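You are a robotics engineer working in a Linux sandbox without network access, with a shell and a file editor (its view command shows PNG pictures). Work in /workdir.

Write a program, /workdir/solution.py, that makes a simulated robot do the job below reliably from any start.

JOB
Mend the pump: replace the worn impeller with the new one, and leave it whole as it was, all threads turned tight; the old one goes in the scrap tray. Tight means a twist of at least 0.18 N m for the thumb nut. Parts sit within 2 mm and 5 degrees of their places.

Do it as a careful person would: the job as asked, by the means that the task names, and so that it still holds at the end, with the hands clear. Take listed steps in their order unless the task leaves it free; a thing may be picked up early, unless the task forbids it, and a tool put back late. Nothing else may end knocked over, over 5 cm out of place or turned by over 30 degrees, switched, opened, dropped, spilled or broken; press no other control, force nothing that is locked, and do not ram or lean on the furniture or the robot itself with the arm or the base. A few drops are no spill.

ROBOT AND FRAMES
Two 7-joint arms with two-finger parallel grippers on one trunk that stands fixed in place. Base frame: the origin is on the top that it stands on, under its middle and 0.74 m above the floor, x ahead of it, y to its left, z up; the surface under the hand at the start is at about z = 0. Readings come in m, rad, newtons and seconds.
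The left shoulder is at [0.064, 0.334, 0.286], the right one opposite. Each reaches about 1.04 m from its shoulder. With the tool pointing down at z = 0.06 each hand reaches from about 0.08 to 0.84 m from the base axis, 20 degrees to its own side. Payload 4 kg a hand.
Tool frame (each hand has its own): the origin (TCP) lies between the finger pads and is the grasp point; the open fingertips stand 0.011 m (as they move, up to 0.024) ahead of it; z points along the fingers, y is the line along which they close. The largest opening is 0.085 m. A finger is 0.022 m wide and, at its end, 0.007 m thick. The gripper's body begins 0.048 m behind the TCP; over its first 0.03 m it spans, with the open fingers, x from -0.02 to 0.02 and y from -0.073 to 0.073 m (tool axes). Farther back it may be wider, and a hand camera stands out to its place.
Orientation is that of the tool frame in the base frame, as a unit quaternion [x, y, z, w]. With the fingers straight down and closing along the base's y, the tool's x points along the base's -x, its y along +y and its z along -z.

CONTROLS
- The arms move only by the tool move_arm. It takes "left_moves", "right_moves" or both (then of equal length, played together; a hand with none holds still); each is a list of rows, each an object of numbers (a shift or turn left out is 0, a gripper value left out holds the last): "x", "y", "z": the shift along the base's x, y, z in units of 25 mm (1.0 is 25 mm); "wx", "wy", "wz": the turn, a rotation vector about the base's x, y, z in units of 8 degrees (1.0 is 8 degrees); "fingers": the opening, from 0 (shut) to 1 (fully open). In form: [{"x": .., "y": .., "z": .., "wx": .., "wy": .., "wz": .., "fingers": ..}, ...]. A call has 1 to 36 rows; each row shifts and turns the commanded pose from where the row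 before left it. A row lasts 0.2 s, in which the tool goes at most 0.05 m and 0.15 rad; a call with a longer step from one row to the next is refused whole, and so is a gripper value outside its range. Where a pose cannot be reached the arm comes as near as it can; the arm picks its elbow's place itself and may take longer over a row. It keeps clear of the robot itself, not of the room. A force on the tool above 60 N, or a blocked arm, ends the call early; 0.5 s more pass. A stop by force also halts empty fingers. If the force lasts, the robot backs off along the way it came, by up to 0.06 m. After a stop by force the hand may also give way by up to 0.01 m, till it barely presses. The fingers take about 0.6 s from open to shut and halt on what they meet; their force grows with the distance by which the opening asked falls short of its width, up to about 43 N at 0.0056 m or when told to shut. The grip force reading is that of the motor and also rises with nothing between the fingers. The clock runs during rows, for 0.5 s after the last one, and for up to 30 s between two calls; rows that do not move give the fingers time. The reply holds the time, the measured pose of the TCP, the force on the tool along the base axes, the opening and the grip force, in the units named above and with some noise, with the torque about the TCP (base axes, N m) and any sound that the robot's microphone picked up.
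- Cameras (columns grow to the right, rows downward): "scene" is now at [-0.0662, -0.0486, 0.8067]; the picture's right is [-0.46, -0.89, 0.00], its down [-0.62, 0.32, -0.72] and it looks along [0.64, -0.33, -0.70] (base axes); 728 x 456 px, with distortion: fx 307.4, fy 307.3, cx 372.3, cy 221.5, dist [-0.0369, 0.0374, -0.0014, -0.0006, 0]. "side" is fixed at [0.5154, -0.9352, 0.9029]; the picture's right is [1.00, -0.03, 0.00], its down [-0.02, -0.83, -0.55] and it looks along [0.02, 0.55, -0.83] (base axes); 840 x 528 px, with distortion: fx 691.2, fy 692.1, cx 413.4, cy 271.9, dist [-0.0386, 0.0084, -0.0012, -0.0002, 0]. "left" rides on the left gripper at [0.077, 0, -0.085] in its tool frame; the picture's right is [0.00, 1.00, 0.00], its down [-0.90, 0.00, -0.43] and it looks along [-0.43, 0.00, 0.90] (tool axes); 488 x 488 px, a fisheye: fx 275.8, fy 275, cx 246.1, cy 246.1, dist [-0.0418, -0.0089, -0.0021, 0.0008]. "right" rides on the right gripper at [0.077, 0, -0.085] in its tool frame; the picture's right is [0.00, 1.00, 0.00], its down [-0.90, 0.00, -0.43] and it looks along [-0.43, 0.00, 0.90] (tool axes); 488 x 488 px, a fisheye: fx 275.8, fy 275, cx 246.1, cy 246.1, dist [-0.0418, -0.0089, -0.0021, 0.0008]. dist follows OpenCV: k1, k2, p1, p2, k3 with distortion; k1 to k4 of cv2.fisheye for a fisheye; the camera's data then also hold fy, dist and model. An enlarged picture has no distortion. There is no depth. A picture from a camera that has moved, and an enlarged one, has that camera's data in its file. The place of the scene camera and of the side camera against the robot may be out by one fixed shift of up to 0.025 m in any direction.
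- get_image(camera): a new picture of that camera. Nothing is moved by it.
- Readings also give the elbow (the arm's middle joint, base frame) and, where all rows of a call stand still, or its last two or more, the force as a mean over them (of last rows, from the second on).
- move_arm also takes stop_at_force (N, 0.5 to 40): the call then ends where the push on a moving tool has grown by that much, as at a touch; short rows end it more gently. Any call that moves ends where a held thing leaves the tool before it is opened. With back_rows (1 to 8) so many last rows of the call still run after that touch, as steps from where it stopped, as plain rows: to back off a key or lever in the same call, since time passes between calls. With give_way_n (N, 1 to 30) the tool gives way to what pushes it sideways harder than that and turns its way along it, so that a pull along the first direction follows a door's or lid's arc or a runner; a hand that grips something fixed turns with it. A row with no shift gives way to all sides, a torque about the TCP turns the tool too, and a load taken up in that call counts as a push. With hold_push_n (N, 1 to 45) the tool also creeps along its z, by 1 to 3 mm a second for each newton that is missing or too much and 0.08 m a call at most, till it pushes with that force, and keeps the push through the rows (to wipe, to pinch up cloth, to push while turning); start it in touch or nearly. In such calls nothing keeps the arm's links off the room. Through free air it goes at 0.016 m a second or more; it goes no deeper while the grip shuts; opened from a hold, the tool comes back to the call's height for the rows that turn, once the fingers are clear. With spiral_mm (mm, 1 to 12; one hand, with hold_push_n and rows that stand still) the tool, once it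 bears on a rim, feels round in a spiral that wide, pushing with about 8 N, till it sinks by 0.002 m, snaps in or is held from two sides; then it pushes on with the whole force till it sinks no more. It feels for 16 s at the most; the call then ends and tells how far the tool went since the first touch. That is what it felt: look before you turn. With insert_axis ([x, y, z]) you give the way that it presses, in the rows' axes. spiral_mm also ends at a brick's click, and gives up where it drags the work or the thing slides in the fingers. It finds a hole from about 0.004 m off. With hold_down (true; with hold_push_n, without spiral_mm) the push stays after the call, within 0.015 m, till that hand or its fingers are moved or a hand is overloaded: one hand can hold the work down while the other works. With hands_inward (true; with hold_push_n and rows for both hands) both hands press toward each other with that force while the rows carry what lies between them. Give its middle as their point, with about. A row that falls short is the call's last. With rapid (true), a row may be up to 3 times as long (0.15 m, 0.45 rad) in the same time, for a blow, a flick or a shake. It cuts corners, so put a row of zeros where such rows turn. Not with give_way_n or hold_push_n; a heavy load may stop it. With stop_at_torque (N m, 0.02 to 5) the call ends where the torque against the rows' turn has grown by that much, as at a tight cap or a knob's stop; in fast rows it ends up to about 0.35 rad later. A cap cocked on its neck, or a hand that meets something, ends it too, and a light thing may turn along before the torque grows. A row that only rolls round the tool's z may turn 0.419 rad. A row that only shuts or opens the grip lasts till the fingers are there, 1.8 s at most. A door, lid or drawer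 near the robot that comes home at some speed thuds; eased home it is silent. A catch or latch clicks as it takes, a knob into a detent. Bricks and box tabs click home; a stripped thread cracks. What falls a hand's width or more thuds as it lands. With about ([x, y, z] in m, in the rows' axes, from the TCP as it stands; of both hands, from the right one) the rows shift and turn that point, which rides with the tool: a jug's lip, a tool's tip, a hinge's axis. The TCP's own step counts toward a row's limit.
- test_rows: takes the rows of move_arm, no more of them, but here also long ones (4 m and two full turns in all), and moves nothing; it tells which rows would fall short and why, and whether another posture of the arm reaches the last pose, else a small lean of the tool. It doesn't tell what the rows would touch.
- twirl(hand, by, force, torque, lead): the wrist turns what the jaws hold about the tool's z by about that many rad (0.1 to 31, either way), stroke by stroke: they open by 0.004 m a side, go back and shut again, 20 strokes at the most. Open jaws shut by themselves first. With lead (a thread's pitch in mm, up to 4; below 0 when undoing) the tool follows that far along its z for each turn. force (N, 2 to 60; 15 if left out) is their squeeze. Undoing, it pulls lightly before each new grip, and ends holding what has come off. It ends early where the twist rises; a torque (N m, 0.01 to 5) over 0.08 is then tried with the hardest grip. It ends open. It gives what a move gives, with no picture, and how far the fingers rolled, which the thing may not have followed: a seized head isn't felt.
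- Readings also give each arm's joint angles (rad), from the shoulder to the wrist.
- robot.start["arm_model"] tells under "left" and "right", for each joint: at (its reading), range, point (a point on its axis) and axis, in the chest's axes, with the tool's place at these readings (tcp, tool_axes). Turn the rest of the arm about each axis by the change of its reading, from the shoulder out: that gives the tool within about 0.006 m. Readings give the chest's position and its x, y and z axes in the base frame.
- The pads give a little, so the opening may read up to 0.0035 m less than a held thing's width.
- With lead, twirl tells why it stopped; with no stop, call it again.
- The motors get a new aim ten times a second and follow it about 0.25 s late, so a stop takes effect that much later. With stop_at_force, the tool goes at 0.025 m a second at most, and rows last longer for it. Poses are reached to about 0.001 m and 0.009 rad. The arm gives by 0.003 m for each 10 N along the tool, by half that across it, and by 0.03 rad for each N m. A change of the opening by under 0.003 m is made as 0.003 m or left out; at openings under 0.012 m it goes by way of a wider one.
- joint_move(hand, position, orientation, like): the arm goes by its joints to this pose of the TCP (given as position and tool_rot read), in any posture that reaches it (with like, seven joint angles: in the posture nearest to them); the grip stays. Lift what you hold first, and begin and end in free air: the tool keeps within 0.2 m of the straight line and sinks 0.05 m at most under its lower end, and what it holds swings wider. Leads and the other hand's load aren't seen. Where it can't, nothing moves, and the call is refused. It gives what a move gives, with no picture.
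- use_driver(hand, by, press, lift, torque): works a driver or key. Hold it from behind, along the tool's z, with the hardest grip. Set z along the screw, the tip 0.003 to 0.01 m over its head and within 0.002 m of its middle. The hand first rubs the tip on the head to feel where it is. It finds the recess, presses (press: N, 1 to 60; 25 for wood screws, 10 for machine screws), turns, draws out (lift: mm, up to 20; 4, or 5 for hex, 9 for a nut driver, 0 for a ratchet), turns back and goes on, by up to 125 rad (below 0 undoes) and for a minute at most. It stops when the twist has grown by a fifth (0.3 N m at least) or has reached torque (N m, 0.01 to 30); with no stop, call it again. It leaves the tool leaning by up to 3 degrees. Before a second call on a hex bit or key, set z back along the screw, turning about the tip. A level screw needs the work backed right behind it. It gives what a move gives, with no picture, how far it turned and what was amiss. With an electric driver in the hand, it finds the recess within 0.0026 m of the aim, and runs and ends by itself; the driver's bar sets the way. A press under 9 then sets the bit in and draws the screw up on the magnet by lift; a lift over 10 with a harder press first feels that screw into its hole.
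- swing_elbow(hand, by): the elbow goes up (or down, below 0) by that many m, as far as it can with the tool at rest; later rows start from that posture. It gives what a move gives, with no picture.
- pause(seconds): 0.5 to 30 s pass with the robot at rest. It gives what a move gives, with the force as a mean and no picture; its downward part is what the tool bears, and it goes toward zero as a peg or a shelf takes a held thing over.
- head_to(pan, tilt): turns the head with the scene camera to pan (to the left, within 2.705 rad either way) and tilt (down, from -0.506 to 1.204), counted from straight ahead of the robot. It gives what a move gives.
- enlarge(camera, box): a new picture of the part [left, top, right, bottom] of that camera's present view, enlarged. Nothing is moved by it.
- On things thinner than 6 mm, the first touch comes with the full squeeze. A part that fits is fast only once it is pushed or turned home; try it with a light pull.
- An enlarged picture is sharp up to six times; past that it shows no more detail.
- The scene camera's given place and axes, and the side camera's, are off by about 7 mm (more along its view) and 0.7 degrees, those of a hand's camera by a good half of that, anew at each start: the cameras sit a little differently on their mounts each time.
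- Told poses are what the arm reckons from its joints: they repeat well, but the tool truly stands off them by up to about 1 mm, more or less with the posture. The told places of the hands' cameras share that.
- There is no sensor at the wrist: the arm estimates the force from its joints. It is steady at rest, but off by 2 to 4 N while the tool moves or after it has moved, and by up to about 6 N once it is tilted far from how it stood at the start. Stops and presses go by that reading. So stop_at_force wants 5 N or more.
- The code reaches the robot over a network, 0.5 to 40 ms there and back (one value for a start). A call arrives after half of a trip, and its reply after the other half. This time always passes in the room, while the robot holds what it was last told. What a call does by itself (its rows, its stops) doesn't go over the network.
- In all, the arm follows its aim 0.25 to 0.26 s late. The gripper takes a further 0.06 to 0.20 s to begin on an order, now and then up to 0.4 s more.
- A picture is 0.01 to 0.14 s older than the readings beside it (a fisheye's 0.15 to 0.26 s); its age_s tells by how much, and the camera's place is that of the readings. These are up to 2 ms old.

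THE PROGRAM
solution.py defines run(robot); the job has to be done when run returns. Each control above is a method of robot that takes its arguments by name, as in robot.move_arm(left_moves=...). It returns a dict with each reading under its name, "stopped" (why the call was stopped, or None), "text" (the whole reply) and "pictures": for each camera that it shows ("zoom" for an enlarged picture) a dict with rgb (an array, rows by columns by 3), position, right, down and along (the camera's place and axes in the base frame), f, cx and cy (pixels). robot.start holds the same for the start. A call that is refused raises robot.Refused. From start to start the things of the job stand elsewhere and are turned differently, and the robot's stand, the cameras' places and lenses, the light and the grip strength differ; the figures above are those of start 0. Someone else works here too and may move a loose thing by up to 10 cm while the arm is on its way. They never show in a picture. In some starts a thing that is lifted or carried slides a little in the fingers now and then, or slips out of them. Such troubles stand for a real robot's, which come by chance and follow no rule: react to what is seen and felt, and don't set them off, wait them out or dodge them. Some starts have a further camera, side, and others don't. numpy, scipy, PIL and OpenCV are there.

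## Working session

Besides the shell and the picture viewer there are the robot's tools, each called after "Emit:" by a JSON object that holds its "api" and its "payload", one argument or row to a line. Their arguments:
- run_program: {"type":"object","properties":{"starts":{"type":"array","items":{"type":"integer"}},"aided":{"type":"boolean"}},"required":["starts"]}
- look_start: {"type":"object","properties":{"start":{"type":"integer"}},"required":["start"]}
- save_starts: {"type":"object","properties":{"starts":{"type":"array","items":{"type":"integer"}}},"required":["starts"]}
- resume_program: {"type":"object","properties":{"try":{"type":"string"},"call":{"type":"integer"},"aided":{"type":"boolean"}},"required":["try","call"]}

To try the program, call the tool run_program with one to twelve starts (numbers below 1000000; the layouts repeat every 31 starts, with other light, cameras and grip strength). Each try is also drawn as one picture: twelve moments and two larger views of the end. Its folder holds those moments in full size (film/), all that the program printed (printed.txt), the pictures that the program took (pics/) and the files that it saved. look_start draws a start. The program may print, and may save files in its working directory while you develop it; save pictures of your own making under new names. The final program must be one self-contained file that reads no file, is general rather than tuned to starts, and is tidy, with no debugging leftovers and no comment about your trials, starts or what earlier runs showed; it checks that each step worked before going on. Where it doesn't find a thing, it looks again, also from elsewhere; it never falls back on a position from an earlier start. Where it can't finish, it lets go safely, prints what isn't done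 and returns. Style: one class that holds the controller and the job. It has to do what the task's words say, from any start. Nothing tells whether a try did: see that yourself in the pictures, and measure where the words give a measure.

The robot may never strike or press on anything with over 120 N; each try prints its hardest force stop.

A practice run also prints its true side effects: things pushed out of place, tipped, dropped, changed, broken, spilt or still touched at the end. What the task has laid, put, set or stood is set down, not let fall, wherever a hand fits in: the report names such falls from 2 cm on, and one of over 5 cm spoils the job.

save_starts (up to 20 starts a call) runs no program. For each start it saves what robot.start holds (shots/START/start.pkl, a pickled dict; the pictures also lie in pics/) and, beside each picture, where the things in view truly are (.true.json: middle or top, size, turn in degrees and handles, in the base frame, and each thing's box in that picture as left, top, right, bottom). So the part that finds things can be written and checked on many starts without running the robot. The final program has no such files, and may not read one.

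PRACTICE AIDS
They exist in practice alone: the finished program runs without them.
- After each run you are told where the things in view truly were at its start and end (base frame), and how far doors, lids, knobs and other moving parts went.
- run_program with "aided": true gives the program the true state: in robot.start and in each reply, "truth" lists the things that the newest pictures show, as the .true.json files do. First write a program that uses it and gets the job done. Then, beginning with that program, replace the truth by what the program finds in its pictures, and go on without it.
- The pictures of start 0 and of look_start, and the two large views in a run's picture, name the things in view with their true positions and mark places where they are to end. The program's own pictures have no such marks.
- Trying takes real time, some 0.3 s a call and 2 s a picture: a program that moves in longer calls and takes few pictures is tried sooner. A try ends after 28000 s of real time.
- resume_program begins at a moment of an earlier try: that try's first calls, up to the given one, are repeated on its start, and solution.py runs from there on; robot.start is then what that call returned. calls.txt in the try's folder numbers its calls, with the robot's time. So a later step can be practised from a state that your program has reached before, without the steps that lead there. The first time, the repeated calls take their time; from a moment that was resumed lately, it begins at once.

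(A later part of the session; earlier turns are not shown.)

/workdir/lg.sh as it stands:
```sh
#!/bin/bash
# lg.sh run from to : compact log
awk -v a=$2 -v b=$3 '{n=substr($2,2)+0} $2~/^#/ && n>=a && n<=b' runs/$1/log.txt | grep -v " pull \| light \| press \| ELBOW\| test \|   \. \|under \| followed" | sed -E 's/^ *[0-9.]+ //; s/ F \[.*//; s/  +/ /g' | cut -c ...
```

Emit:
{"api": "run_program", "payload": {
  "starts": [0,1,3,9,10,12,13,14,15,16],
  "aided": true
}}

```text
start 0: the program ran to its end; ended at 883 s after 648 calls; force stops 0; side effects: none; picture: runs/031_start0/film.png
truly, at the start (base frame, m): pump gasket middle [0.523, -0.453, 0.074], turned -45.0 degrees; pump housing middle [0.534, -0.442, 0.107], turned -45.0 degrees; new impeller middle [0.598, -0.39, 0.013], turned 108.0 degrees; thumb nut middle [0.478, -0.427, 0.116], turned -45.0 degrees; thumb nut middle [0.549, -0.498, 0.116], turned -45.0 degrees; scrap tray top [0.692, -0.515, 0.004], turned -46.0 degrees; scrap tray middle [0.692, -0.515, 0.013], turned -46.0 degrees; pump leaflet middle [0.777, -0.359, 0.133], turned -45.0 degrees
truly, at the end (base frame, m): pump gasket middle [0.523, -0.453, 0.074], turned -45.0 degrees; pump housing middle [0.534, -0.442, 0.107], turned -45.0 degrees; new impeller middle [0.523, -0.453, 0.093], turned 107.0 degrees; thumb nut middle [0.478, -0.427, 0.116], turned 74.0 degrees; thumb nut middle [0.549, -0.498, 0.116], turned -96.0 degrees; worn impeller middle [0.674, -0.509, 0.017], turned -38.0 degrees; scrap tray top [0.692, -0.515, 0.004], turned -46.0 degrees; scrap tray middle [0.692, -0.515, 0.013], turned -46.0 degrees; pump leaflet middle [0.777, -0.359, 0.133], turned -45.0 degrees
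#131 DROP first nut; #258 DROP housing; #262 FIND housing; #288 DROP worn impeller; #374 SLID housing; #398 DROP first nut

start 1: the program ran to its end; ended at 891 s after 671 calls; force stops 0; side effects: none; picture: runs/031_start1/film.png
truly, at the start (base frame, m): pump gasket middle [0.523, -0.453, 0.074], turned -45.0 degrees; pump housing middle [0.534, -0.442, 0.107], turned -45.0 degrees; new impeller middle [0.363, -0.352, 0.013], turned -104.0 degrees; thumb nut middle [0.478, -0.427, 0.116], turned -45.0 degrees; thumb nut middle [0.549, -0.498, 0.116], turned -45.0 degrees; scrap tray top [0.656, -0.584, 0.004], turned -77.0 degrees; pump leaflet middle [0.641, -0.218, 0.133], turned -49.0 degrees
truly, at the end (base frame, m): pump gasket middle [0.523, -0.453, 0.074], turned -45.0 degrees; pump housing middle [0.534, -0.442, 0.107], turned -46.0 degrees; new impeller middle [0.523, -0.453, 0.093], turned -99.0 degrees; thumb nut middle [0.478, -0.427, 0.116], turned -94.0 degrees; thumb nut middle [0.549, -0.498, 0.116], turned 88.0 degrees; worn impeller middle [0.643, -0.569, 0.017], turned -45.0 degrees; scrap tray top [0.656, -0.584, 0.004], turned -77.0 degrees; scrap tray middle [0.656, -0.584, 0.013], turned -77.0 degrees; pump leaflet middle [0.641, -0.218, 0.133], turned -49.0 degrees
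#224 DROP second nut; #228 FIND second nut; #312 DROP new impeller; #366 DROP housing; #524 DROP second nut

start 3: the program ran to its end; ended at 1025 s after 751 calls; force stops 0; side effects: none; picture: runs/031_start3/film.png
truly, at the start (base frame, m): pump gasket middle [0.523, -0.453, 0.074], turned -45.0 degrees; pump housing middle [0.534, -0.442, 0.107], turned -45.0 degrees; new impeller middle [0.398, -0.325, 0.013], turned -112.0 degrees; thumb nut middle [0.478, -0.427, 0.116], turned -45.0 degrees; thumb nut middle [0.549, -0.498, 0.116], turned -45.0 degrees; scrap tray top [0.63, -0.612, 0.004], turned -55.0 degrees; pump leaflet middle [0.656, -0.201, 0.133], turned -33.0 degrees
truly, at the end (base frame, m): pump gasket middle [0.522, -0.453, 0.074], turned -45.0 degrees; pump housing middle [0.534, -0.442, 0.107], turned -45.0 degrees; new impeller middle [0.523, -0.453, 0.093], turned 29.0 degrees; thumb nut middle [0.478, -0.427, 0.116], turned 77.0 degrees; thumb nut middle [0.549, -0.498, 0.116], turned -168.0 degrees; worn impeller middle [0.61, -0.599, 0.017], turned -46.0 degrees; scrap tray top [0.63, -0.612, 0.004], turned -55.0 degrees; scrap tray middle [0.63, -0.612, 0.013], turned -55.0 degrees; pump leaflet middle [0.656, -0.201, 0.133], turned -33.0 degrees
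#318 DROP new impeller; #322 FIND new impeller; #338 LEANING new impeller; #354 SLID new impeller; #415 DROP housing; #571 DROP second nut; #583 LEANING second nut

start 9: the program ran to its end; ended at 36 s after 30 calls; force stops 0; side effects: none; picture: runs/031_start9/film.png
truly, at the start (base frame, m): pump gasket middle [0.523, -0.453, 0.074], turned -45.0 degrees; pump housing middle [0.534, -0.442, 0.107], turned -45.0 degrees; new impeller middle [0.426, -0.345, 0.013], turned 101.0 degrees; thumb nut middle [0.478, -0.427, 0.116], turned -45.0 degrees; thumb nut middle [0.549, -0.498, 0.116], turned -45.0 degrees; scrap tray top [0.693, -0.58, 0.004], turned -62.0 degrees
truly, at the end (base frame, m): pump gasket middle [0.523, -0.453, 0.074], turned -45.0 degrees; pump housing middle [0.534, -0.442, 0.107], turned -45.0 degrees; new impeller middle [0.426, -0.345, 0.013], turned 101.0 degrees; thumb nut middle [0.478, -0.427, 0.116], turned -45.0 degrees; thumb nut middle [0.549, -0.498, 0.116], turned -45.0 degrees; worn impeller middle [0.523, -0.453, 0.093], turned -45.0 degrees; scrap tray top [0.693, -0.58, 0.004], turned -62.0 degrees; scrap tray middle [0.693, -0.58, 0.013], turned -62.0 degrees; pump leaflet middle [0.751, -0.244, 0.133], turned -50.0 degrees
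Stopped: the pump does not look as it should from near by. Not done: take off the first nut, take off the second nut, take off the housing, scrap the worn impeller, fit the new impeller, put back the housing, screw on the first nut, screw on the second nut, tighten the first nut, tighten the second nut

start 10: the program ran to its end; ended at 996 s after 736 calls; force stops 0; side effects: pump worn was dropped, not set down; picture: runs/031_start10/film.png
truly, at the start (base frame, m): pump gasket middle [0.558, -0.489, 0.074], turned -45.0 degrees; pump housing middle [0.569, -0.477, 0.107], turned -45.0 degrees; new impeller middle [0.316, -0.423, 0.013], turned -43.0 degrees; thumb nut middle [0.513, -0.462, 0.116], turned -45.0 degrees; thumb nut middle [0.584, -0.533, 0.116], turned -45.0 degrees; scrap tray top [0.651, -0.652, 0.004], turned -70.0 degrees; scrap tray middle [0.651, -0.652, 0.013], turned -70.0 degrees
truly, at the end (base frame, m): pump gasket middle [0.558, -0.489, 0.074], turned -45.0 degrees; pump housing middle [0.569, -0.478, 0.107], turned -45.0 degrees; new impeller middle [0.558, -0.489, 0.093], turned -43.0 degrees; thumb nut middle [0.513, -0.462, 0.116], turned -147.0 degrees; thumb nut middle [0.584, -0.533, 0.116], turned -93.0 degrees; worn impeller middle [0.636, -0.632, 0.017], turned -47.0 degrees; scrap tray top [0.651, -0.652, 0.004], turned -70.0 degrees; scrap tray middle [0.651, -0.652, 0.013], turned -70.0 degrees; pump leaflet middle [0.713, -0.247, 0.133], turned -44.0 degrees
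#122 DROP first nut; #126 FIND first nut; #290 DROP worn impeller; #346 DROP housing; #393 DROP first nut; #397 FIND first nut; #429 LEANING first nut; #462 LEANING first nut

start 12: the program ran to its end; ended at 746 s after 550 calls; force stops 0; side effects: none; picture: runs/031_start12/film.png
truly, at the start (base frame, m): pump gasket middle [0.558, -0.418, 0.074], turned -45.0 degrees; pump housing middle [0.569, -0.406, 0.107], turned -45.0 degrees; new impeller middle [0.533, -0.564, 0.013], turned -157.0 degrees; thumb nut middle [0.513, -0.392, 0.116], turned -45.0 degrees; thumb nut middle [0.584, -0.462, 0.116], turned -45.0 degrees; scrap tray top [0.687, -0.546, 0.004], turned -53.0 degrees; pump leaflet middle [0.746, -0.247, 0.133], turned -55.0 degrees
truly, at the end (base frame, m): pump gasket middle [0.558, -0.418, 0.074], turned -45.0 degrees; pump housing middle [0.433, -0.19, 0.045], turned 32.0 degrees; new impeller middle [0.522, -0.554, 0.013], turned 174.0 degrees; thumb nut middle [0.442, -0.318, 0.007], turned -68.0 degrees; thumb nut middle [0.42, -0.39, 0.013], turned -120.0 degrees; worn impeller middle [0.668, -0.538, 0.017], turned 91.0 degrees; scrap tray top [0.687, -0.546, 0.004], turned -53.0 degrees; scrap tray middle [0.687, -0.546, 0.013], turned -53.0 degrees; pump leaflet middle [0.746, -0.247, 0.133], turned -55.0 degrees; descaler box middle [0.848, -0.842, 0.021], turned 48.0 degrees
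truly, parts that move: brown carton left top flap turns from 90 (shut) to 0 (open) degrees: 0 at the start, 0 to 0 on the way, 0 at the end; brown carton left wall turns from 90 (shut) to 0 (open) degrees: 2 at the start, 2 to 2 on the way, 2 at the end
Stopped: the new impeller could not be picked up. Not done: fit the new impeller, put back the housing, screw on the first nut, screw on the second nut, tighten the first nut, tighten the second nut
#223 DROP second nut; #251 DROP housing; #255 FIND housing; #280 DROP worn impeller; #284 FIND worn impeller; #298 LEANING worn impeller; #335 DROP new impeller; #347 LEANING new impeller; #355 MISSED new impeller; #365 LEANING new impeller; #373 MISSED new impeller; #383 LEANING new impeller; #390 MISSED new impeller; #400 LEANING new impeller; #407 MISSED new impeller; #418 LEANING new impeller; #426 MISSED new impeller; #436 LEANING new impeller; #443 MISSED new impeller; #453 LEANING new impeller; #460 MISSED new impeller; #470 LEANING new impeller; #478 MISSED new impeller; #488 LEANING new impeller; #495 MISSED new impeller; #505 LEANING new impeller; #513 MISSED new impeller; #523 LEANING new impeller; #530 MISSED new impeller; #540 LEANING new impeller; #548 MISSED new impeller

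start 13: the program ran to its end; ended at 945 s after 531 calls; force stops 0; side effects: none; picture: runs/031_start13/film.png
truly, at the start (base frame, m): pump gasket middle [0.593, -0.453, 0.074], turned -45.0 degrees; pump housing middle [0.605, -0.442, 0.107], turned -45.0 degrees; new impeller middle [0.441, -0.42, 0.013], turned 101.0 degrees; thumb nut middle [0.549, -0.427, 0.116], turned -45.0 degrees; thumb nut middle [0.619, -0.498, 0.116], turned -45.0 degrees; scrap tray top [0.765, -0.586, 0.004], turned -70.0 degrees
truly, at the end (base frame, m): pump gasket middle [0.593, -0.453, 0.074], turned -45.0 degrees; pump housing middle [0.274, -0.279, 0.032], turned 96.0 degrees; new impeller middle [0.593, -0.453, 0.093], turned 101.0 degrees; thumb nut middle [0.49, -0.342, 0.007], turned -69.0 degrees; thumb nut middle [0.633, -0.618, 0.007], turned -66.0 degrees; worn impeller middle [0.751, -0.567, 0.017], turned -46.0 degrees; scrap tray top [0.765, -0.586, 0.004], turned -70.0 degrees; pump leaflet middle [0.72, -0.23, 0.133], turned -42.0 degrees
Stopped: there is no room to set the housing down. Not done: put back the housing, screw on the first nut, screw on the second nut, tighten the first nut, tighten the second nut
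#286 DROP worn impeller; #364 FIND housing; #386 DROP housing; #390 FIND housing; #483 FIND housing; #499 LEANING housing; #515 SLID housing; #525 SLID housing

start 14: the program ran to its end; ended at 917 s after 687 calls; force stops 0; side effects: none; picture: runs/031_start14/film.png
truly, at the start (base frame, m): pump gasket middle [0.523, -0.453, 0.074], turned -45.0 degrees; pump housing middle [0.534, -0.442, 0.107], turned -45.0 degrees; new impeller middle [0.466, -0.276, 0.013], turned 162.0 degrees; thumb nut middle [0.478, -0.427, 0.116], turned -45.0 degrees; thumb nut middle [0.549, -0.498, 0.116], turned -45.0 degrees; scrap tray top [0.689, -0.562, 0.004], turned -72.0 degrees
truly, at the end (base frame, m): pump gasket middle [0.523, -0.453, 0.074], turned -45.0 degrees; pump housing middle [0.534, -0.442, 0.107], turned -45.0 degrees; new impeller middle [0.523, -0.453, 0.093], turned 139.0 degrees; thumb nut middle [0.478, -0.427, 0.116], turned 77.0 degrees; thumb nut middle [0.549, -0.498, 0.116], turned -85.0 degrees; worn impeller middle [0.676, -0.544, 0.017], turned -45.0 degrees; scrap tray top [0.689, -0.563, 0.004], turned -72.0 degrees; scrap tray middle [0.689, -0.563, 0.013], turned -72.0 degrees; pump leaflet middle [0.772, -0.343, 0.133], turned -51.0 degrees
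#129 DROP first nut; #341 DROP new impeller; #422 DROP first nut; #543 DROP second nut

start 15: the program ran to its end; ended at 416 s after 300 calls; force stops 0; side effects: pump worn was dropped, not set down; picture: runs/031_start15/film.png
truly, at the start (base frame, m): pump gasket middle [0.593, -0.453, 0.074], turned -45.0 degrees; pump housing middle [0.605, -0.442, 0.107], turned -45.0 degrees; new impeller middle [0.423, -0.447, 0.013], turned 152.0 degrees; thumb nut middle [0.549, -0.427, 0.116], turned -45.0 degrees; thumb nut middle [0.619, -0.498, 0.116], turned -45.0 degrees; scrap tray top [0.769, -0.596, 0.004], turned -69.0 degrees; pump leaflet middle [0.763, -0.295, 0.133], turned -44.0 degrees
truly, at the end (base frame, m): pump gasket middle [0.593, -0.453, 0.074], turned -45.0 degrees; pump housing middle [0.397, -0.337, 0.032], turned -75.0 degrees; new impeller middle [0.423, -0.447, 0.013], turned 152.0 degrees; thumb nut middle [0.477, -0.353, 0.007], turned -66.0 degrees; thumb nut middle [0.651, -0.572, 0.007], turned 118.0 degrees; worn impeller middle [0.988, -0.653, 0.013], turned 142.0 degrees; scrap tray top [0.769, -0.596, 0.004], turned -69.0 degrees; scrap tray middle [0.769, -0.596, 0.013], turned -69.0 degrees; pump leaflet middle [0.763, -0.295, 0.133], turned -44.0 degrees; address label middle [1.035, -0.725, 0.075], turned -45.0 degrees; label feeder middle [1.054, -0.707, 0.038], turned -45.0 degrees
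Stopped: the arm does not get where it has to go. Not done: scrap the worn impeller, fit the new impeller, put back the housing, screw on the first nut, screw on the second nut, tighten the first nut, tighten the second nut
#231 DROP second nut; #284 DROP worn impeller; #288 FIND worn impeller; #296 SHORT; #298 SHORT

start 16: the program ran to its end; ended at 598 s after 445 calls; force stops 0; side effects: pump impeller on the floor; picture: runs/031_start16/film.png
truly, at the start (base frame, m): pump gasket middle [0.523, -0.453, 0.074], turned -45.0 degrees; pump housing middle [0.534, -0.442, 0.107], turned -45.0 degrees; new impeller middle [0.559, -0.35, 0.013], turned 58.0 degrees; thumb nut middle [0.478, -0.427, 0.116], turned -45.0 degrees; thumb nut middle [0.549, -0.498, 0.116], turned -45.0 degrees; scrap tray top [0.705, -0.565, 0.004], turned -33.0 degrees; pump leaflet middle [0.672, -0.199, 0.133], turned -58.0 degrees
truly, at the end (base frame, m): pump gasket middle [0.523, -0.453, 0.074], turned -45.0 degrees; pump housing middle [0.417, -0.168, 0.045], turned 41.0 degrees; new impeller middle [0.08, -1.036, -0.727], turned -82.0 degrees; thumb nut middle [0.407, -0.354, 0.007], turned -63.0 degrees; thumb nut middle [0.575, -0.618, 0.007], turned -61.0 degrees; worn impeller middle [0.683, -0.56, 0.017], turned -17.0 degrees; scrap tray top [0.705, -0.565, 0.004], turned -33.0 degrees; scrap tray middle [0.705, -0.565, 0.013], turned -33.0 degrees
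Stopped: the new impeller is not to be found. Not done: fit the new impeller, put back the housing, screw on the first nut, screw on the second nut, tighten the first nut, tighten the second nut
#255 DROP housing; #259 FIND housing; #284 DROP worn impeller; #338 DROP new impeller; #342 FIND new impeller
```

```bash
cd /workdir && head -12 runs/031_start9/log.txt | cut -c1-200; head -8 runs/027_start9/log.txt | cut -c1-200; grep -h " spot " runs/03[01]*/log.txt | cut -c12-60; ./lg.sh 031_start12 335 375; ./lg.sh 031_start13 355 540;  ./lg.sh 031_start15 280 300; ./lg.sh 031_start16 330 350; ls runs/031_start9/pics | grep png | tr '\n' ' '
```

```text
   5.9 #4 spot [1.14, 0.05, 0.01, -0.63] | [ 368.5 -507.1  401.9] yaw 0 F [0. 0. 0.] w 85.3 j7 -2.546 el [ 0.1  -0.34  0.7 ] 
  17.6 #11 view | [ 523.8 -405.5  230.7] yaw 5 F [0.  0.1 0.2] w 85.3 j7 -2.683 el [ 0.25 -0.31  0.66] 
  22.1 #17 view | [ 574.4 -446.6  230.7] yaw 85 F [-1.2  0.1  0.9] w 85.3 j7 -1.674 el [ 0.27 -0.46  0.63] 
  27.4 #23 view | [ 482.5 -509.6  230.9] yaw 165 F [-0.1  0.6  0. ] w 85.3 j7 -0.667 el [ 0.2  -0.64  0.54] 
  33.1 #29 view | [ 463.5 -444.3  231. ] yaw -120 F [ 0.  -1.  -1.8] w 85.3 j7 0.344 el [ 0.23 -0.65  0.5 ] 
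  33.1 #29 PUMP [518.29, -454.23, -0.0] -44.57 0.38 [-1.98, 2.21, -0.62] [-0.16, 0.59, -0.34] | [ 463.5 -444.3  231. ] yaw -120 F [ 0.  -1.  -1.8] w 85.3 j7 0.344 el [ 0.23 -0.65  0.5 ] 
Traceback (most recent call last):
  File "solution.py", line 1638, in work
    self.survey()  # dev
    ~~~~~~~~~~~^^
  File "solution.py", line 1151, in survey
    raise RuntimeError("the pump does not look as it should from near by")
pot [1.29, 0.3, 0.18, -0.28] | [ 433.4 -453.8  35
pot [1.45, 0.45, 0.27, 0.22] | [ 414.5 -470.3  40
pot [1.14, 0.37, 0.11, -0.25] | [ 375.8 -478.1  3
pot [1.28, 0.61, 0.18, 0.08] | [ 386.2 -438.9  41
pot [1.15, 0.17, 0.12, -0.24] | [ 380.6 -498.2  3
pot [1.18, 0.37, 0.01, -0.14] | [ 436.9 -449.9  3
pot [1.02, 0.21, -0.23, -0.56] | [ 423.7 -599.8  
pot [1.28, 0.08, 0.28, 0.19] | [ 429.3 -457.6  38
pot [1.3, 0.3, 0.18, -0.28] | [ 433.4 -453.8  355
pot [1.45, 0.45, 0.25, 0.21] | [ 414.5 -470.3  40
pot [1.1, 0.16, -0.17, -0.68] | [ 378.4 -570.3  3
pot [1.06, -0.28, 0.9, 0.19] | [ 357.1 -516.2  35
pot [1.24, 0.05, -0.31, -0.08] | [ 331.5 -430.2  
pot [1.23, 0.19, -0.84, -0.85] | [ 401.6 -481.7  
pot [1.14, 0.04, -0.15, -0.06] | [ 372.5 -521.4  
pot [1.37, 0.02, 0.2, -0.01] | [ 414.8 -467.2  37
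pot [1.28, 0.61, 0.19, 0.07] | [ 386.2 -438.9  41
pot [1.14, 0.05, 0.01, -0.63] | [ 368.5 -507.1  4
#335 DROP new impeller | [ 532.9 -564.2 180.5] yaw 45
#335 SLIP new impeller [[ 52. -75.3 141.2] tilt 0.3 yaw 68.3] | [ 542.4 -509.2 180.7] yaw 45
#339 sight new impeller [[ 70.4 -123.1 4.7] tilt 169.6 yaw -0.8] 0.95 [0.0, 0.49, 0.34, 0.69, 0.63, 0.56, 0.59, 0.29, 0.21, 0.95] | [ 542. -509.1 210.
#339 grasp new impeller 12 19.99 | [ 542. -509.1 210.3] yaw 45
#345 sight new impeller [[ 70.5 -122.4 3.2] tilt 178.1 yaw -112.7] 0.87 [0.87] | [ 524.1 -557.2 131.9] yaw 45
#347 LEANING new impeller 0.04 -36.0 12.0 1944 | [ 524.1 -557.2 131.9] yaw 45
#355 MISSED new impeller | [ 528.3 -569. 23.2] yaw 115
#356 grasp new impeller 12 19.99 | [ 536.2 -585.1 47.4] yaw 115
#363 sight new impeller [[ 70.3 -122.2 2.7] tilt 179.4 yaw -158.3] 0.85 [0.85] | [ 522.5 -556.2 130.7] yaw 45
#365 LEANING new impeller 0.04 -36.0 12.0 1944 | [ 522.5 -556.2 130.7] yaw 45
#373 MISSED new impeller | [ 533.8 -566.5 23.3] yaw 134
#374 grasp new impeller 12 19.99 | [ 547.8 -581.3 50.5] yaw 134
#357 seated new impeller [[ 0.1 0.3 79.1] tilt 0.5 yaw 55.6] 0.98 | [ 594.8 -451.5 160.8] yaw 45
#358 grasp housing 0 78.4 | [ 594.8 -451.4 160.9] yaw 45
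#364 sight housing [[-248.7 -85.2 -0.1] tilt 0.1 yaw -17.2] 0.18 [0.02, 0.18, 0.1, 0.1, 0.11, 0.14, 0.13, 0.13, 0.11, 0.16] | [ 394. -317.3 104.6] yaw
#364 FIND housing | [ 394. -317.3 104.6] yaw 15
#370 find housing 0.7 [[-255.7 -101.6 0. ] tilt 0.0 yaw -30.0] | [ 394.2 -317.1 270.1] yaw 45
#372 sight housing [[-251. -98.8 -0. ] tilt 0.1 yaw -32.3] 0.8 [0.8] | [ 394.2 -317.1 270.1] yaw 45
#372 grasp housing 0 64.79 | [ 394.2 -317.1 270.1] yaw 45
#378 sight housing [[-250.8 -98.9 -0.2] tilt 0.1 yaw -32.2] 0.93 [0.93] | [ 346.1 -344.4 104.5] yaw 13
#382 grip housing | [ 347. -344.8 59.2] yaw 13
#386 DROP housing | [ 347. -344.7 200.7] yaw 13
#386 SLIP housing [[-17.8 -7.5 140.4] tilt 0.6 yaw -2.3] | [ 577. -444.7 199.7] yaw 43
#390 sight housing [[-68. -22.8 58.2] tilt 78.1 yaw -74.9] 0.35 [0.07, 0.22, 0.2, 0.28, 0.22, 0.18, 0.35, 0.23, 0.17, 0.15, 0.24, 0.24, 0.21, 0.21, 0.
#390 FIND housing | [ 576.8 -444.8 230.5] yaw 43
#394 find housing 0.64 [[-70.2 -12. 41.5] tilt 117.0 yaw 165.0] | [ 576. -445.3 271. ] yaw 45
#396 sight housing [[-67.6 -17.8 107.5] tilt 131.0 yaw 44.7] 0.39 [0.22, 0.23, 0.22, 0.25, 0.25, 0.21, 0.2, 0.17, 0.22, 0.2, 0.23, 0.27, 0.2, 0.28, 0.
#396 find housing 0.54 [[-43.1 28.2 41.5] tilt 117.0 yaw -55.0] | [ 576. -445.4 271. ] yaw 45
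#398 sight housing [[-57.9 -20.7 58.2] tilt 77.9 yaw -36.8] 0.45 [0.18, 0.26, 0.23, 0.22, 0.17, 0.24, 0.18, 0.16, 0.22, 0.45, 0.22, 0.17, 0.2, 0.18, 0
#398 find housing 0.54 [[-91.6 21.8 50.8] tilt 128.0 yaw -95.0] | [ 576. -445.4 271. ] yaw 45
#400 sight housing [[-48.5 -3.5 76. ] tilt 137.4 yaw -51.0] 0.29 [0.2, 0.24, 0.16, 0.21, 0.17, 0.22, 0.23, 0.2, 0.29, 0.2, 0.3] | [ 576. -445.3 271. ]
#407 find housing 0.65 [[-69.8 8.8 41.5] tilt 117.0 yaw -55.0] | [ 576. -445.6 271.1] yaw 108
#409 sight housing [[-63.3 8.3 29.1] tilt 75.1 yaw -59.4] 0.25 [0.18, 0.18, 0.18, 0.14, 0.22, 0.24, 0.16, 0.18, 0.17, 0.23, 0.14, 0.18, 0.25, 0.28] | 
#409 find housing 0.59 [[-87.4 -31.4 41.5] tilt 117.0 yaw 165.0] | [ 576. -445.6 271.1] yaw 108
#411 sight housing [[-60.9 -2.1 81.2] tilt 170.5 yaw -169.0] 0.28 [0.17, 0.18, 0.19, 0.17, 0.2, 0.18, 0.13, 0.23, 0.27, 0.15, 0.23, 0.15, 0.17, 0.28, 
#411 find housing 0.52 [[-117.8 -4.8 29.1] tilt 90.0 yaw 85.0] | [ 576. -445.6 271.1] yaw 108
#413 sight housing [[-66.6 2.4 29.2] tilt 93.0 yaw -99.2] 0.29 [0.16, 0.29, 0.27, 0.2, 0.24, 0.23, 0.23, 0.19, 0.21, 0.24, 0.27, 0.21, 0.27] | [ 576. 
#420 find housing 0.62 [[-70.2 -8.7 29.1] tilt 90.0 yaw -75.0] | [ 558.3 -487.9 271.3] yaw 171
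#422 sight housing [[-72.2 -2.3 41.6] tilt 127.8 yaw -98.2] 0.24 [0.23, 0.24, 0.16, 0.19, 0.12, 0.24, 0.23, 0.21, 0.19, 0.11, 0.18, 0.19, 0.15, 0.2, 0
#422 find housing 0.56 [[-108.5 -44.6 41.5] tilt 117.0 yaw 165.0] | [ 558.3 -487.8 271.3] yaw 171
#424 sight housing [[-92.3 -19.3 75.1] tilt 140.6 yaw 50.1] 0.25 [0.19, 0.25, 0.16, 0.25, 0.11, 0.2, 0.2, 0.13, 0.25, 0.21, 0.2, 0.18, 0.17, 0.2, 0.27
#424 find housing 0.49 [[-118.6 18.1 41.5] tilt 117.0 yaw 65.0] | [ 558.3 -487.9 271.3] yaw 171
#426 sight housing [[-66. -5.1 79.2] tilt 176.3 yaw 31.4] 0.24 [0.19, 0.2, 0.24, 0.17, 0.23, 0.2, 0.18, 0.24, 0.15, 0.22, 0.16, 0.17, 0.2, 0.13, 0.28]
#433 find housing 0.6 [[-23.3 -22.2 50.8] tilt 128.0 yaw -115.0] | [ 438.2 -325.7 270.5] yaw -126
#435 sight housing [[-33.8 -18.2 66.8] tilt 131.1 yaw -102.2] 0.3 [0.3, 0.28, 0.24, 0.27, 0.22, 0.25, 0.26, 0.26, 0.26, 0.26] | [ 438.2 -325.7 270.5] 
#435 find housing 0.53 [[ -5.1 -67.7 42.2] tilt 90.0 yaw -55.0] | [ 438.2 -325.7 270.5] yaw -126
#437 sight housing [[-36.9 -10.9 77.3] tilt 145.9 yaw -81.5] 0.36 [0.12, 0.32, 0.36, 0.35, 0.3, 0.28, 0.26, 0.22, 0.29, 0.27, 0.24, 0.19, 0.32] | [ 43
#437 find housing 0.52 [[-233.3 142.1 42.2] tilt 90.0 yaw 65.0] | [ 438.2 -325.7 270.5] yaw -126
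#439 sight housing [[-233.1 144.2 42.1] tilt 88.4 yaw 63.2] 0.29 [0.29, 0.26, 0.27, 0.24, 0.26, 0.26, 0.23, 0.27, 0.22, 0.27] | [ 438.2 -325.7 270.5] 
#446 find housing 0.61 [[-97.7 27.4 60.9] tilt 145.0 yaw -75.0] | [ 664.7 -593.9 270.6] yaw 45
#448 sight housing [[-85.1 10.5 60.9] tilt 152.0 yaw 128.1] 0.31 [0.17, 0.21, 0.15, 0.27, 0.15, 0.23, 0.15, 0.17, 0.15, 0.27, 0.25, 0.31, 0.17, 0.3] |
#448 find housing 0.54 [[-101.7 -18.4 42.2] tilt 90.0 yaw 65.0] | [ 664.7 -593.9 270.6] yaw 45
#450 sight housing [[-96.9 -17.7 42.2] tilt 89.5 yaw 53.5] 0.25 [0.2, 0.21, 0.15, 0.2, 0.15, 0.25, 0.15, 0.14, 0.24, 0.24, 0.15, 0.2, 0.19, 0.24] | [ 
#450 find housing 0.52 [[-139.9 14.8 29.1] tilt 90.0 yaw 65.0] | [ 664.7 -593.9 270.6] yaw 45
#452 sight housing [[-86.6 8.4 60.9] tilt 143.8 yaw -62.4] 0.29 [0.14, 0.19, 0.14, 0.2, 0.12, 0.26, 0.15, 0.24, 0.29, 0.15, 0.23, 0.26, 0.13, 0.29] | 
#459 find housing 0.65 [[-73.3 16.4 60.9] tilt 145.0 yaw -75.0] | [ 558.6 -487.8 270.7] yaw 108
#461 sight housing [[-82.9 -20.9 58.1] tilt 75.1 yaw -63.0] 0.37 [0.09, 0.19, 0.19, 0.22, 0.37, 0.17, 0.16, 0.16, 0.15, 0.17, 0.16, 0.17, 0.23, 0.35] 
#461 find housing 0.58 [[-92. -25.3 42.2] tilt 90.0 yaw 45.0] | [ 558.6 -487.8 270.7] yaw 108
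#463 sight housing [[-92.9 0.5 73.7] tilt 139.1 yaw 68.4] 0.21 [0.2, 0.21, 0.19, 0.16, 0.11, 0.18, 0.08, 0.15, 0.19, 0.21, 0.11, 0.16, 0.17, 0.15, 0.2
#463 find housing 0.49 [[-124.2 19.8 41.5] tilt 117.0 yaw 25.0] | [ 558.6 -487.8 270.7] yaw 108
#465 sight housing [[-58.1 4.9 66.8] tilt 132.3 yaw 68.2] 0.26 [0.13, 0.17, 0.22, 0.19, 0.22, 0.26, 0.19, 0.19, 0.21, 0.19, 0.17, 0.19, 0.19, 0.28] | 
#472 find housing 0.58 [[-30.9 -24.1 60.9] tilt 145.0 yaw -55.0] | [ 438.4 -325.7 270.4] yaw 171
#474 sight housing [[-54.1 -19. 60.9] tilt 138.0 yaw 31.7] 0.41 [0.36, 0.36, 0.2, 0.41, 0.29, 0.28, 0.26, 0.23, 0.39, 0.43] | [ 438.4 -325.7 270.4] ya
#474 find housing 0.48 [[-17.2 -66.9 41.5] tilt 117.0 yaw 165.0] | [ 438.4 -325.7 270.4] yaw 171
#476 sight housing [[-27. -49.2 42.2] tilt 99.0 yaw -51.2] 0.47 [0.34, 0.38, 0.45, 0.41, 0.31, 0.24, 0.44, 0.4, 0.43, 0.47, 0.45] | [ 438.4 -325.7 270
#476 grasp housing 0 0.0 | [ 438.4 -325.7 270.4] yaw 171
#483 sight housing [[-72.5 25.3 66.8] tilt 122.5 yaw -119.7] 0.25 [0.2, 0.2, 0.19, 0.23, 0.16, 0.22, 0.24, 0.25, 0.21, 0.16, 0.12, 0.25] | [ 551.5 -43
#483 FIND housing | [ 551.5 -438.5 219.2] yaw 45
#489 find housing 0.65 [[-56.3 24.6 60.9] tilt 145.0 yaw -75.0] | [ 540.6 -468.1 270.8] yaw 45
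#491 sight housing [[-67.6 -17.3 104.8] tilt 124.8 yaw 41.9] 0.56 [0.19, 0.19, 0.23, 0.28, 0.21, 0.21, 0.2, 0.17, 0.17, 0.18, 0.14, 0.22, 0.21, 0.56] 
#491 grasp housing 0 0.0 | [ 540.6 -468.1 270.8] yaw 45
#497 sight housing [[-67.4 -17.3 103.9] tilt 124.8 yaw 41.8] 0.54 [0.54, 0.29, 0.28, 0.19, 0.22, 0.2, 0.17, 0.23, 0.17, 0.23, 0.21, 0.53] | [ 557.7 -4
#499 LEANING housing 0.06 18.0 12.0 8424 | [ 557.7 -429.8 269.7] yaw 45
#506 grip housing | [ 533.8 -416.8 101.9] yaw 152
#515 SLID housing | [ 458.4 -274.7 148.1] yaw -105
#515 held housing [0.86, -0.0, -1.86] -> [0.07, 0.61, -3.15] [33.86, -0.79] 0.55 | [ 458.4 -274.7 148.1] yaw -105
#525 SLID housing | [ 379. -373.5 147.1] yaw -45
#525 held housing [0.07, 0.61, -3.15] -> [0.08, 0.43, -3.54] [33.78, -0.76] 0.53 | [ 379. -373.5 147.1] yaw -45
#529 touch [1.26, -0.08, -90.6] | [ 379.9 -373.5 55.6] yaw -45
#284 DROP worn impeller | [ 594. -453.1 183.5] yaw 45
#284 SLIP worn impeller [[ 75.5 10.2 144.2] tilt 4.3 yaw -0.1] | [ 651.9 -498.1 183.7] yaw 45
#288 sight worn impeller [[69.1 11.6 16. ] tilt 0.0 yaw 45.1] 0.0 [0.0, 0.0] | [ 652.1 -498.2 213.6] yaw 45
#288 FIND worn impeller | [ 652.1 -498.2 213.6] yaw 45
#292 find worn impeller 0.75 [[413.7 127.5 20. ] tilt 90.0 yaw 24.8] | [ 654.6 -498.5 269.5] yaw 45
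#294 sight worn impeller [[415.1 128.2 20.6] tilt 128.4 yaw -161.1] 0.78 [0.23, 0.78, 0.57, 0.64, 0.77, 0.61, 0.24, 0.24, 0.2] | [ 654.6 -498.5 269.5]
#294 grasp worn impeller 0 0.0 | [ 654.6 -498.5 269.5] yaw 45
#296 SHORT [273.52, -125.35, -77.8] [0.0, 0.01, 0.0] | [ 714.8 -525.6 252.8] yaw 45
#298 SHORT [272.32, -124.45, -76.0] [0.0, 0.01, 0.0] | [ 716. -526.5 251. ] yaw 45
#333 grip new impeller | [ 559.4 -350.6 38.9] yaw 15
#338 DROP new impeller | [ 523.6 -453.5 180.5] yaw 45
#338 SLIP new impeller [[ 0.4 -0.8 105.7] tilt 0.1 yaw 133.0] | [ 522.9 -454.2 145.2] yaw 45
#342 sight new impeller [[ -0.3 -11.9 95.9] tilt 0.1 yaw -111.0] 0.0 [0.0, 0.0] | [ 523.1 -454.3 175.2] yaw 45
#342 FIND new impeller | [ 523.1 -454.3 175.2] yaw 45
#346 find new impeller 0.59 [[154.2 317.7 20.7] tilt 127.0 yaw -175.2] | [ 522.4 -454.3 270.6] yaw 45
#348 sight new impeller [[173.3 376.5 20.7] tilt 128.1 yaw -71.6] 0.39 [0.3, 0.37, 0.29, 0.39, 0.29, 0.31, 0.33, 0.28, 0.34, 0.39] | [ 522.4 -454.3 27
#348 find new impeller 0.59 [[-115.9 204.9 20. ] tilt 90.0 yaw 64.8] | [ 522.4 -454.3 270.6] yaw 45
#350 sight new impeller [[-118.4 209.6 20.7] tilt 118.1 yaw 66.8] 0.4 [0.19, 0.4, 0.27, 0.17, 0.2, 0.4, 0.31, 0.32] | [ 522.4 -454.3 270.6] yaw 45
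#350 find new impeller 0.58 [[105.9 154.3 20. ] tilt 90.0 yaw 4.8] | [ 522.4 -454.3 270.6] yaw 45
000_left.png 000_right.png 000_scene.png 000_side.png 002_right.png 005_left.png 012_zoom.png 014_right.png 018_zoom.png 021_right.png 025_zoom.png 028_right.png 032_zoom.png 035_right.png 
```

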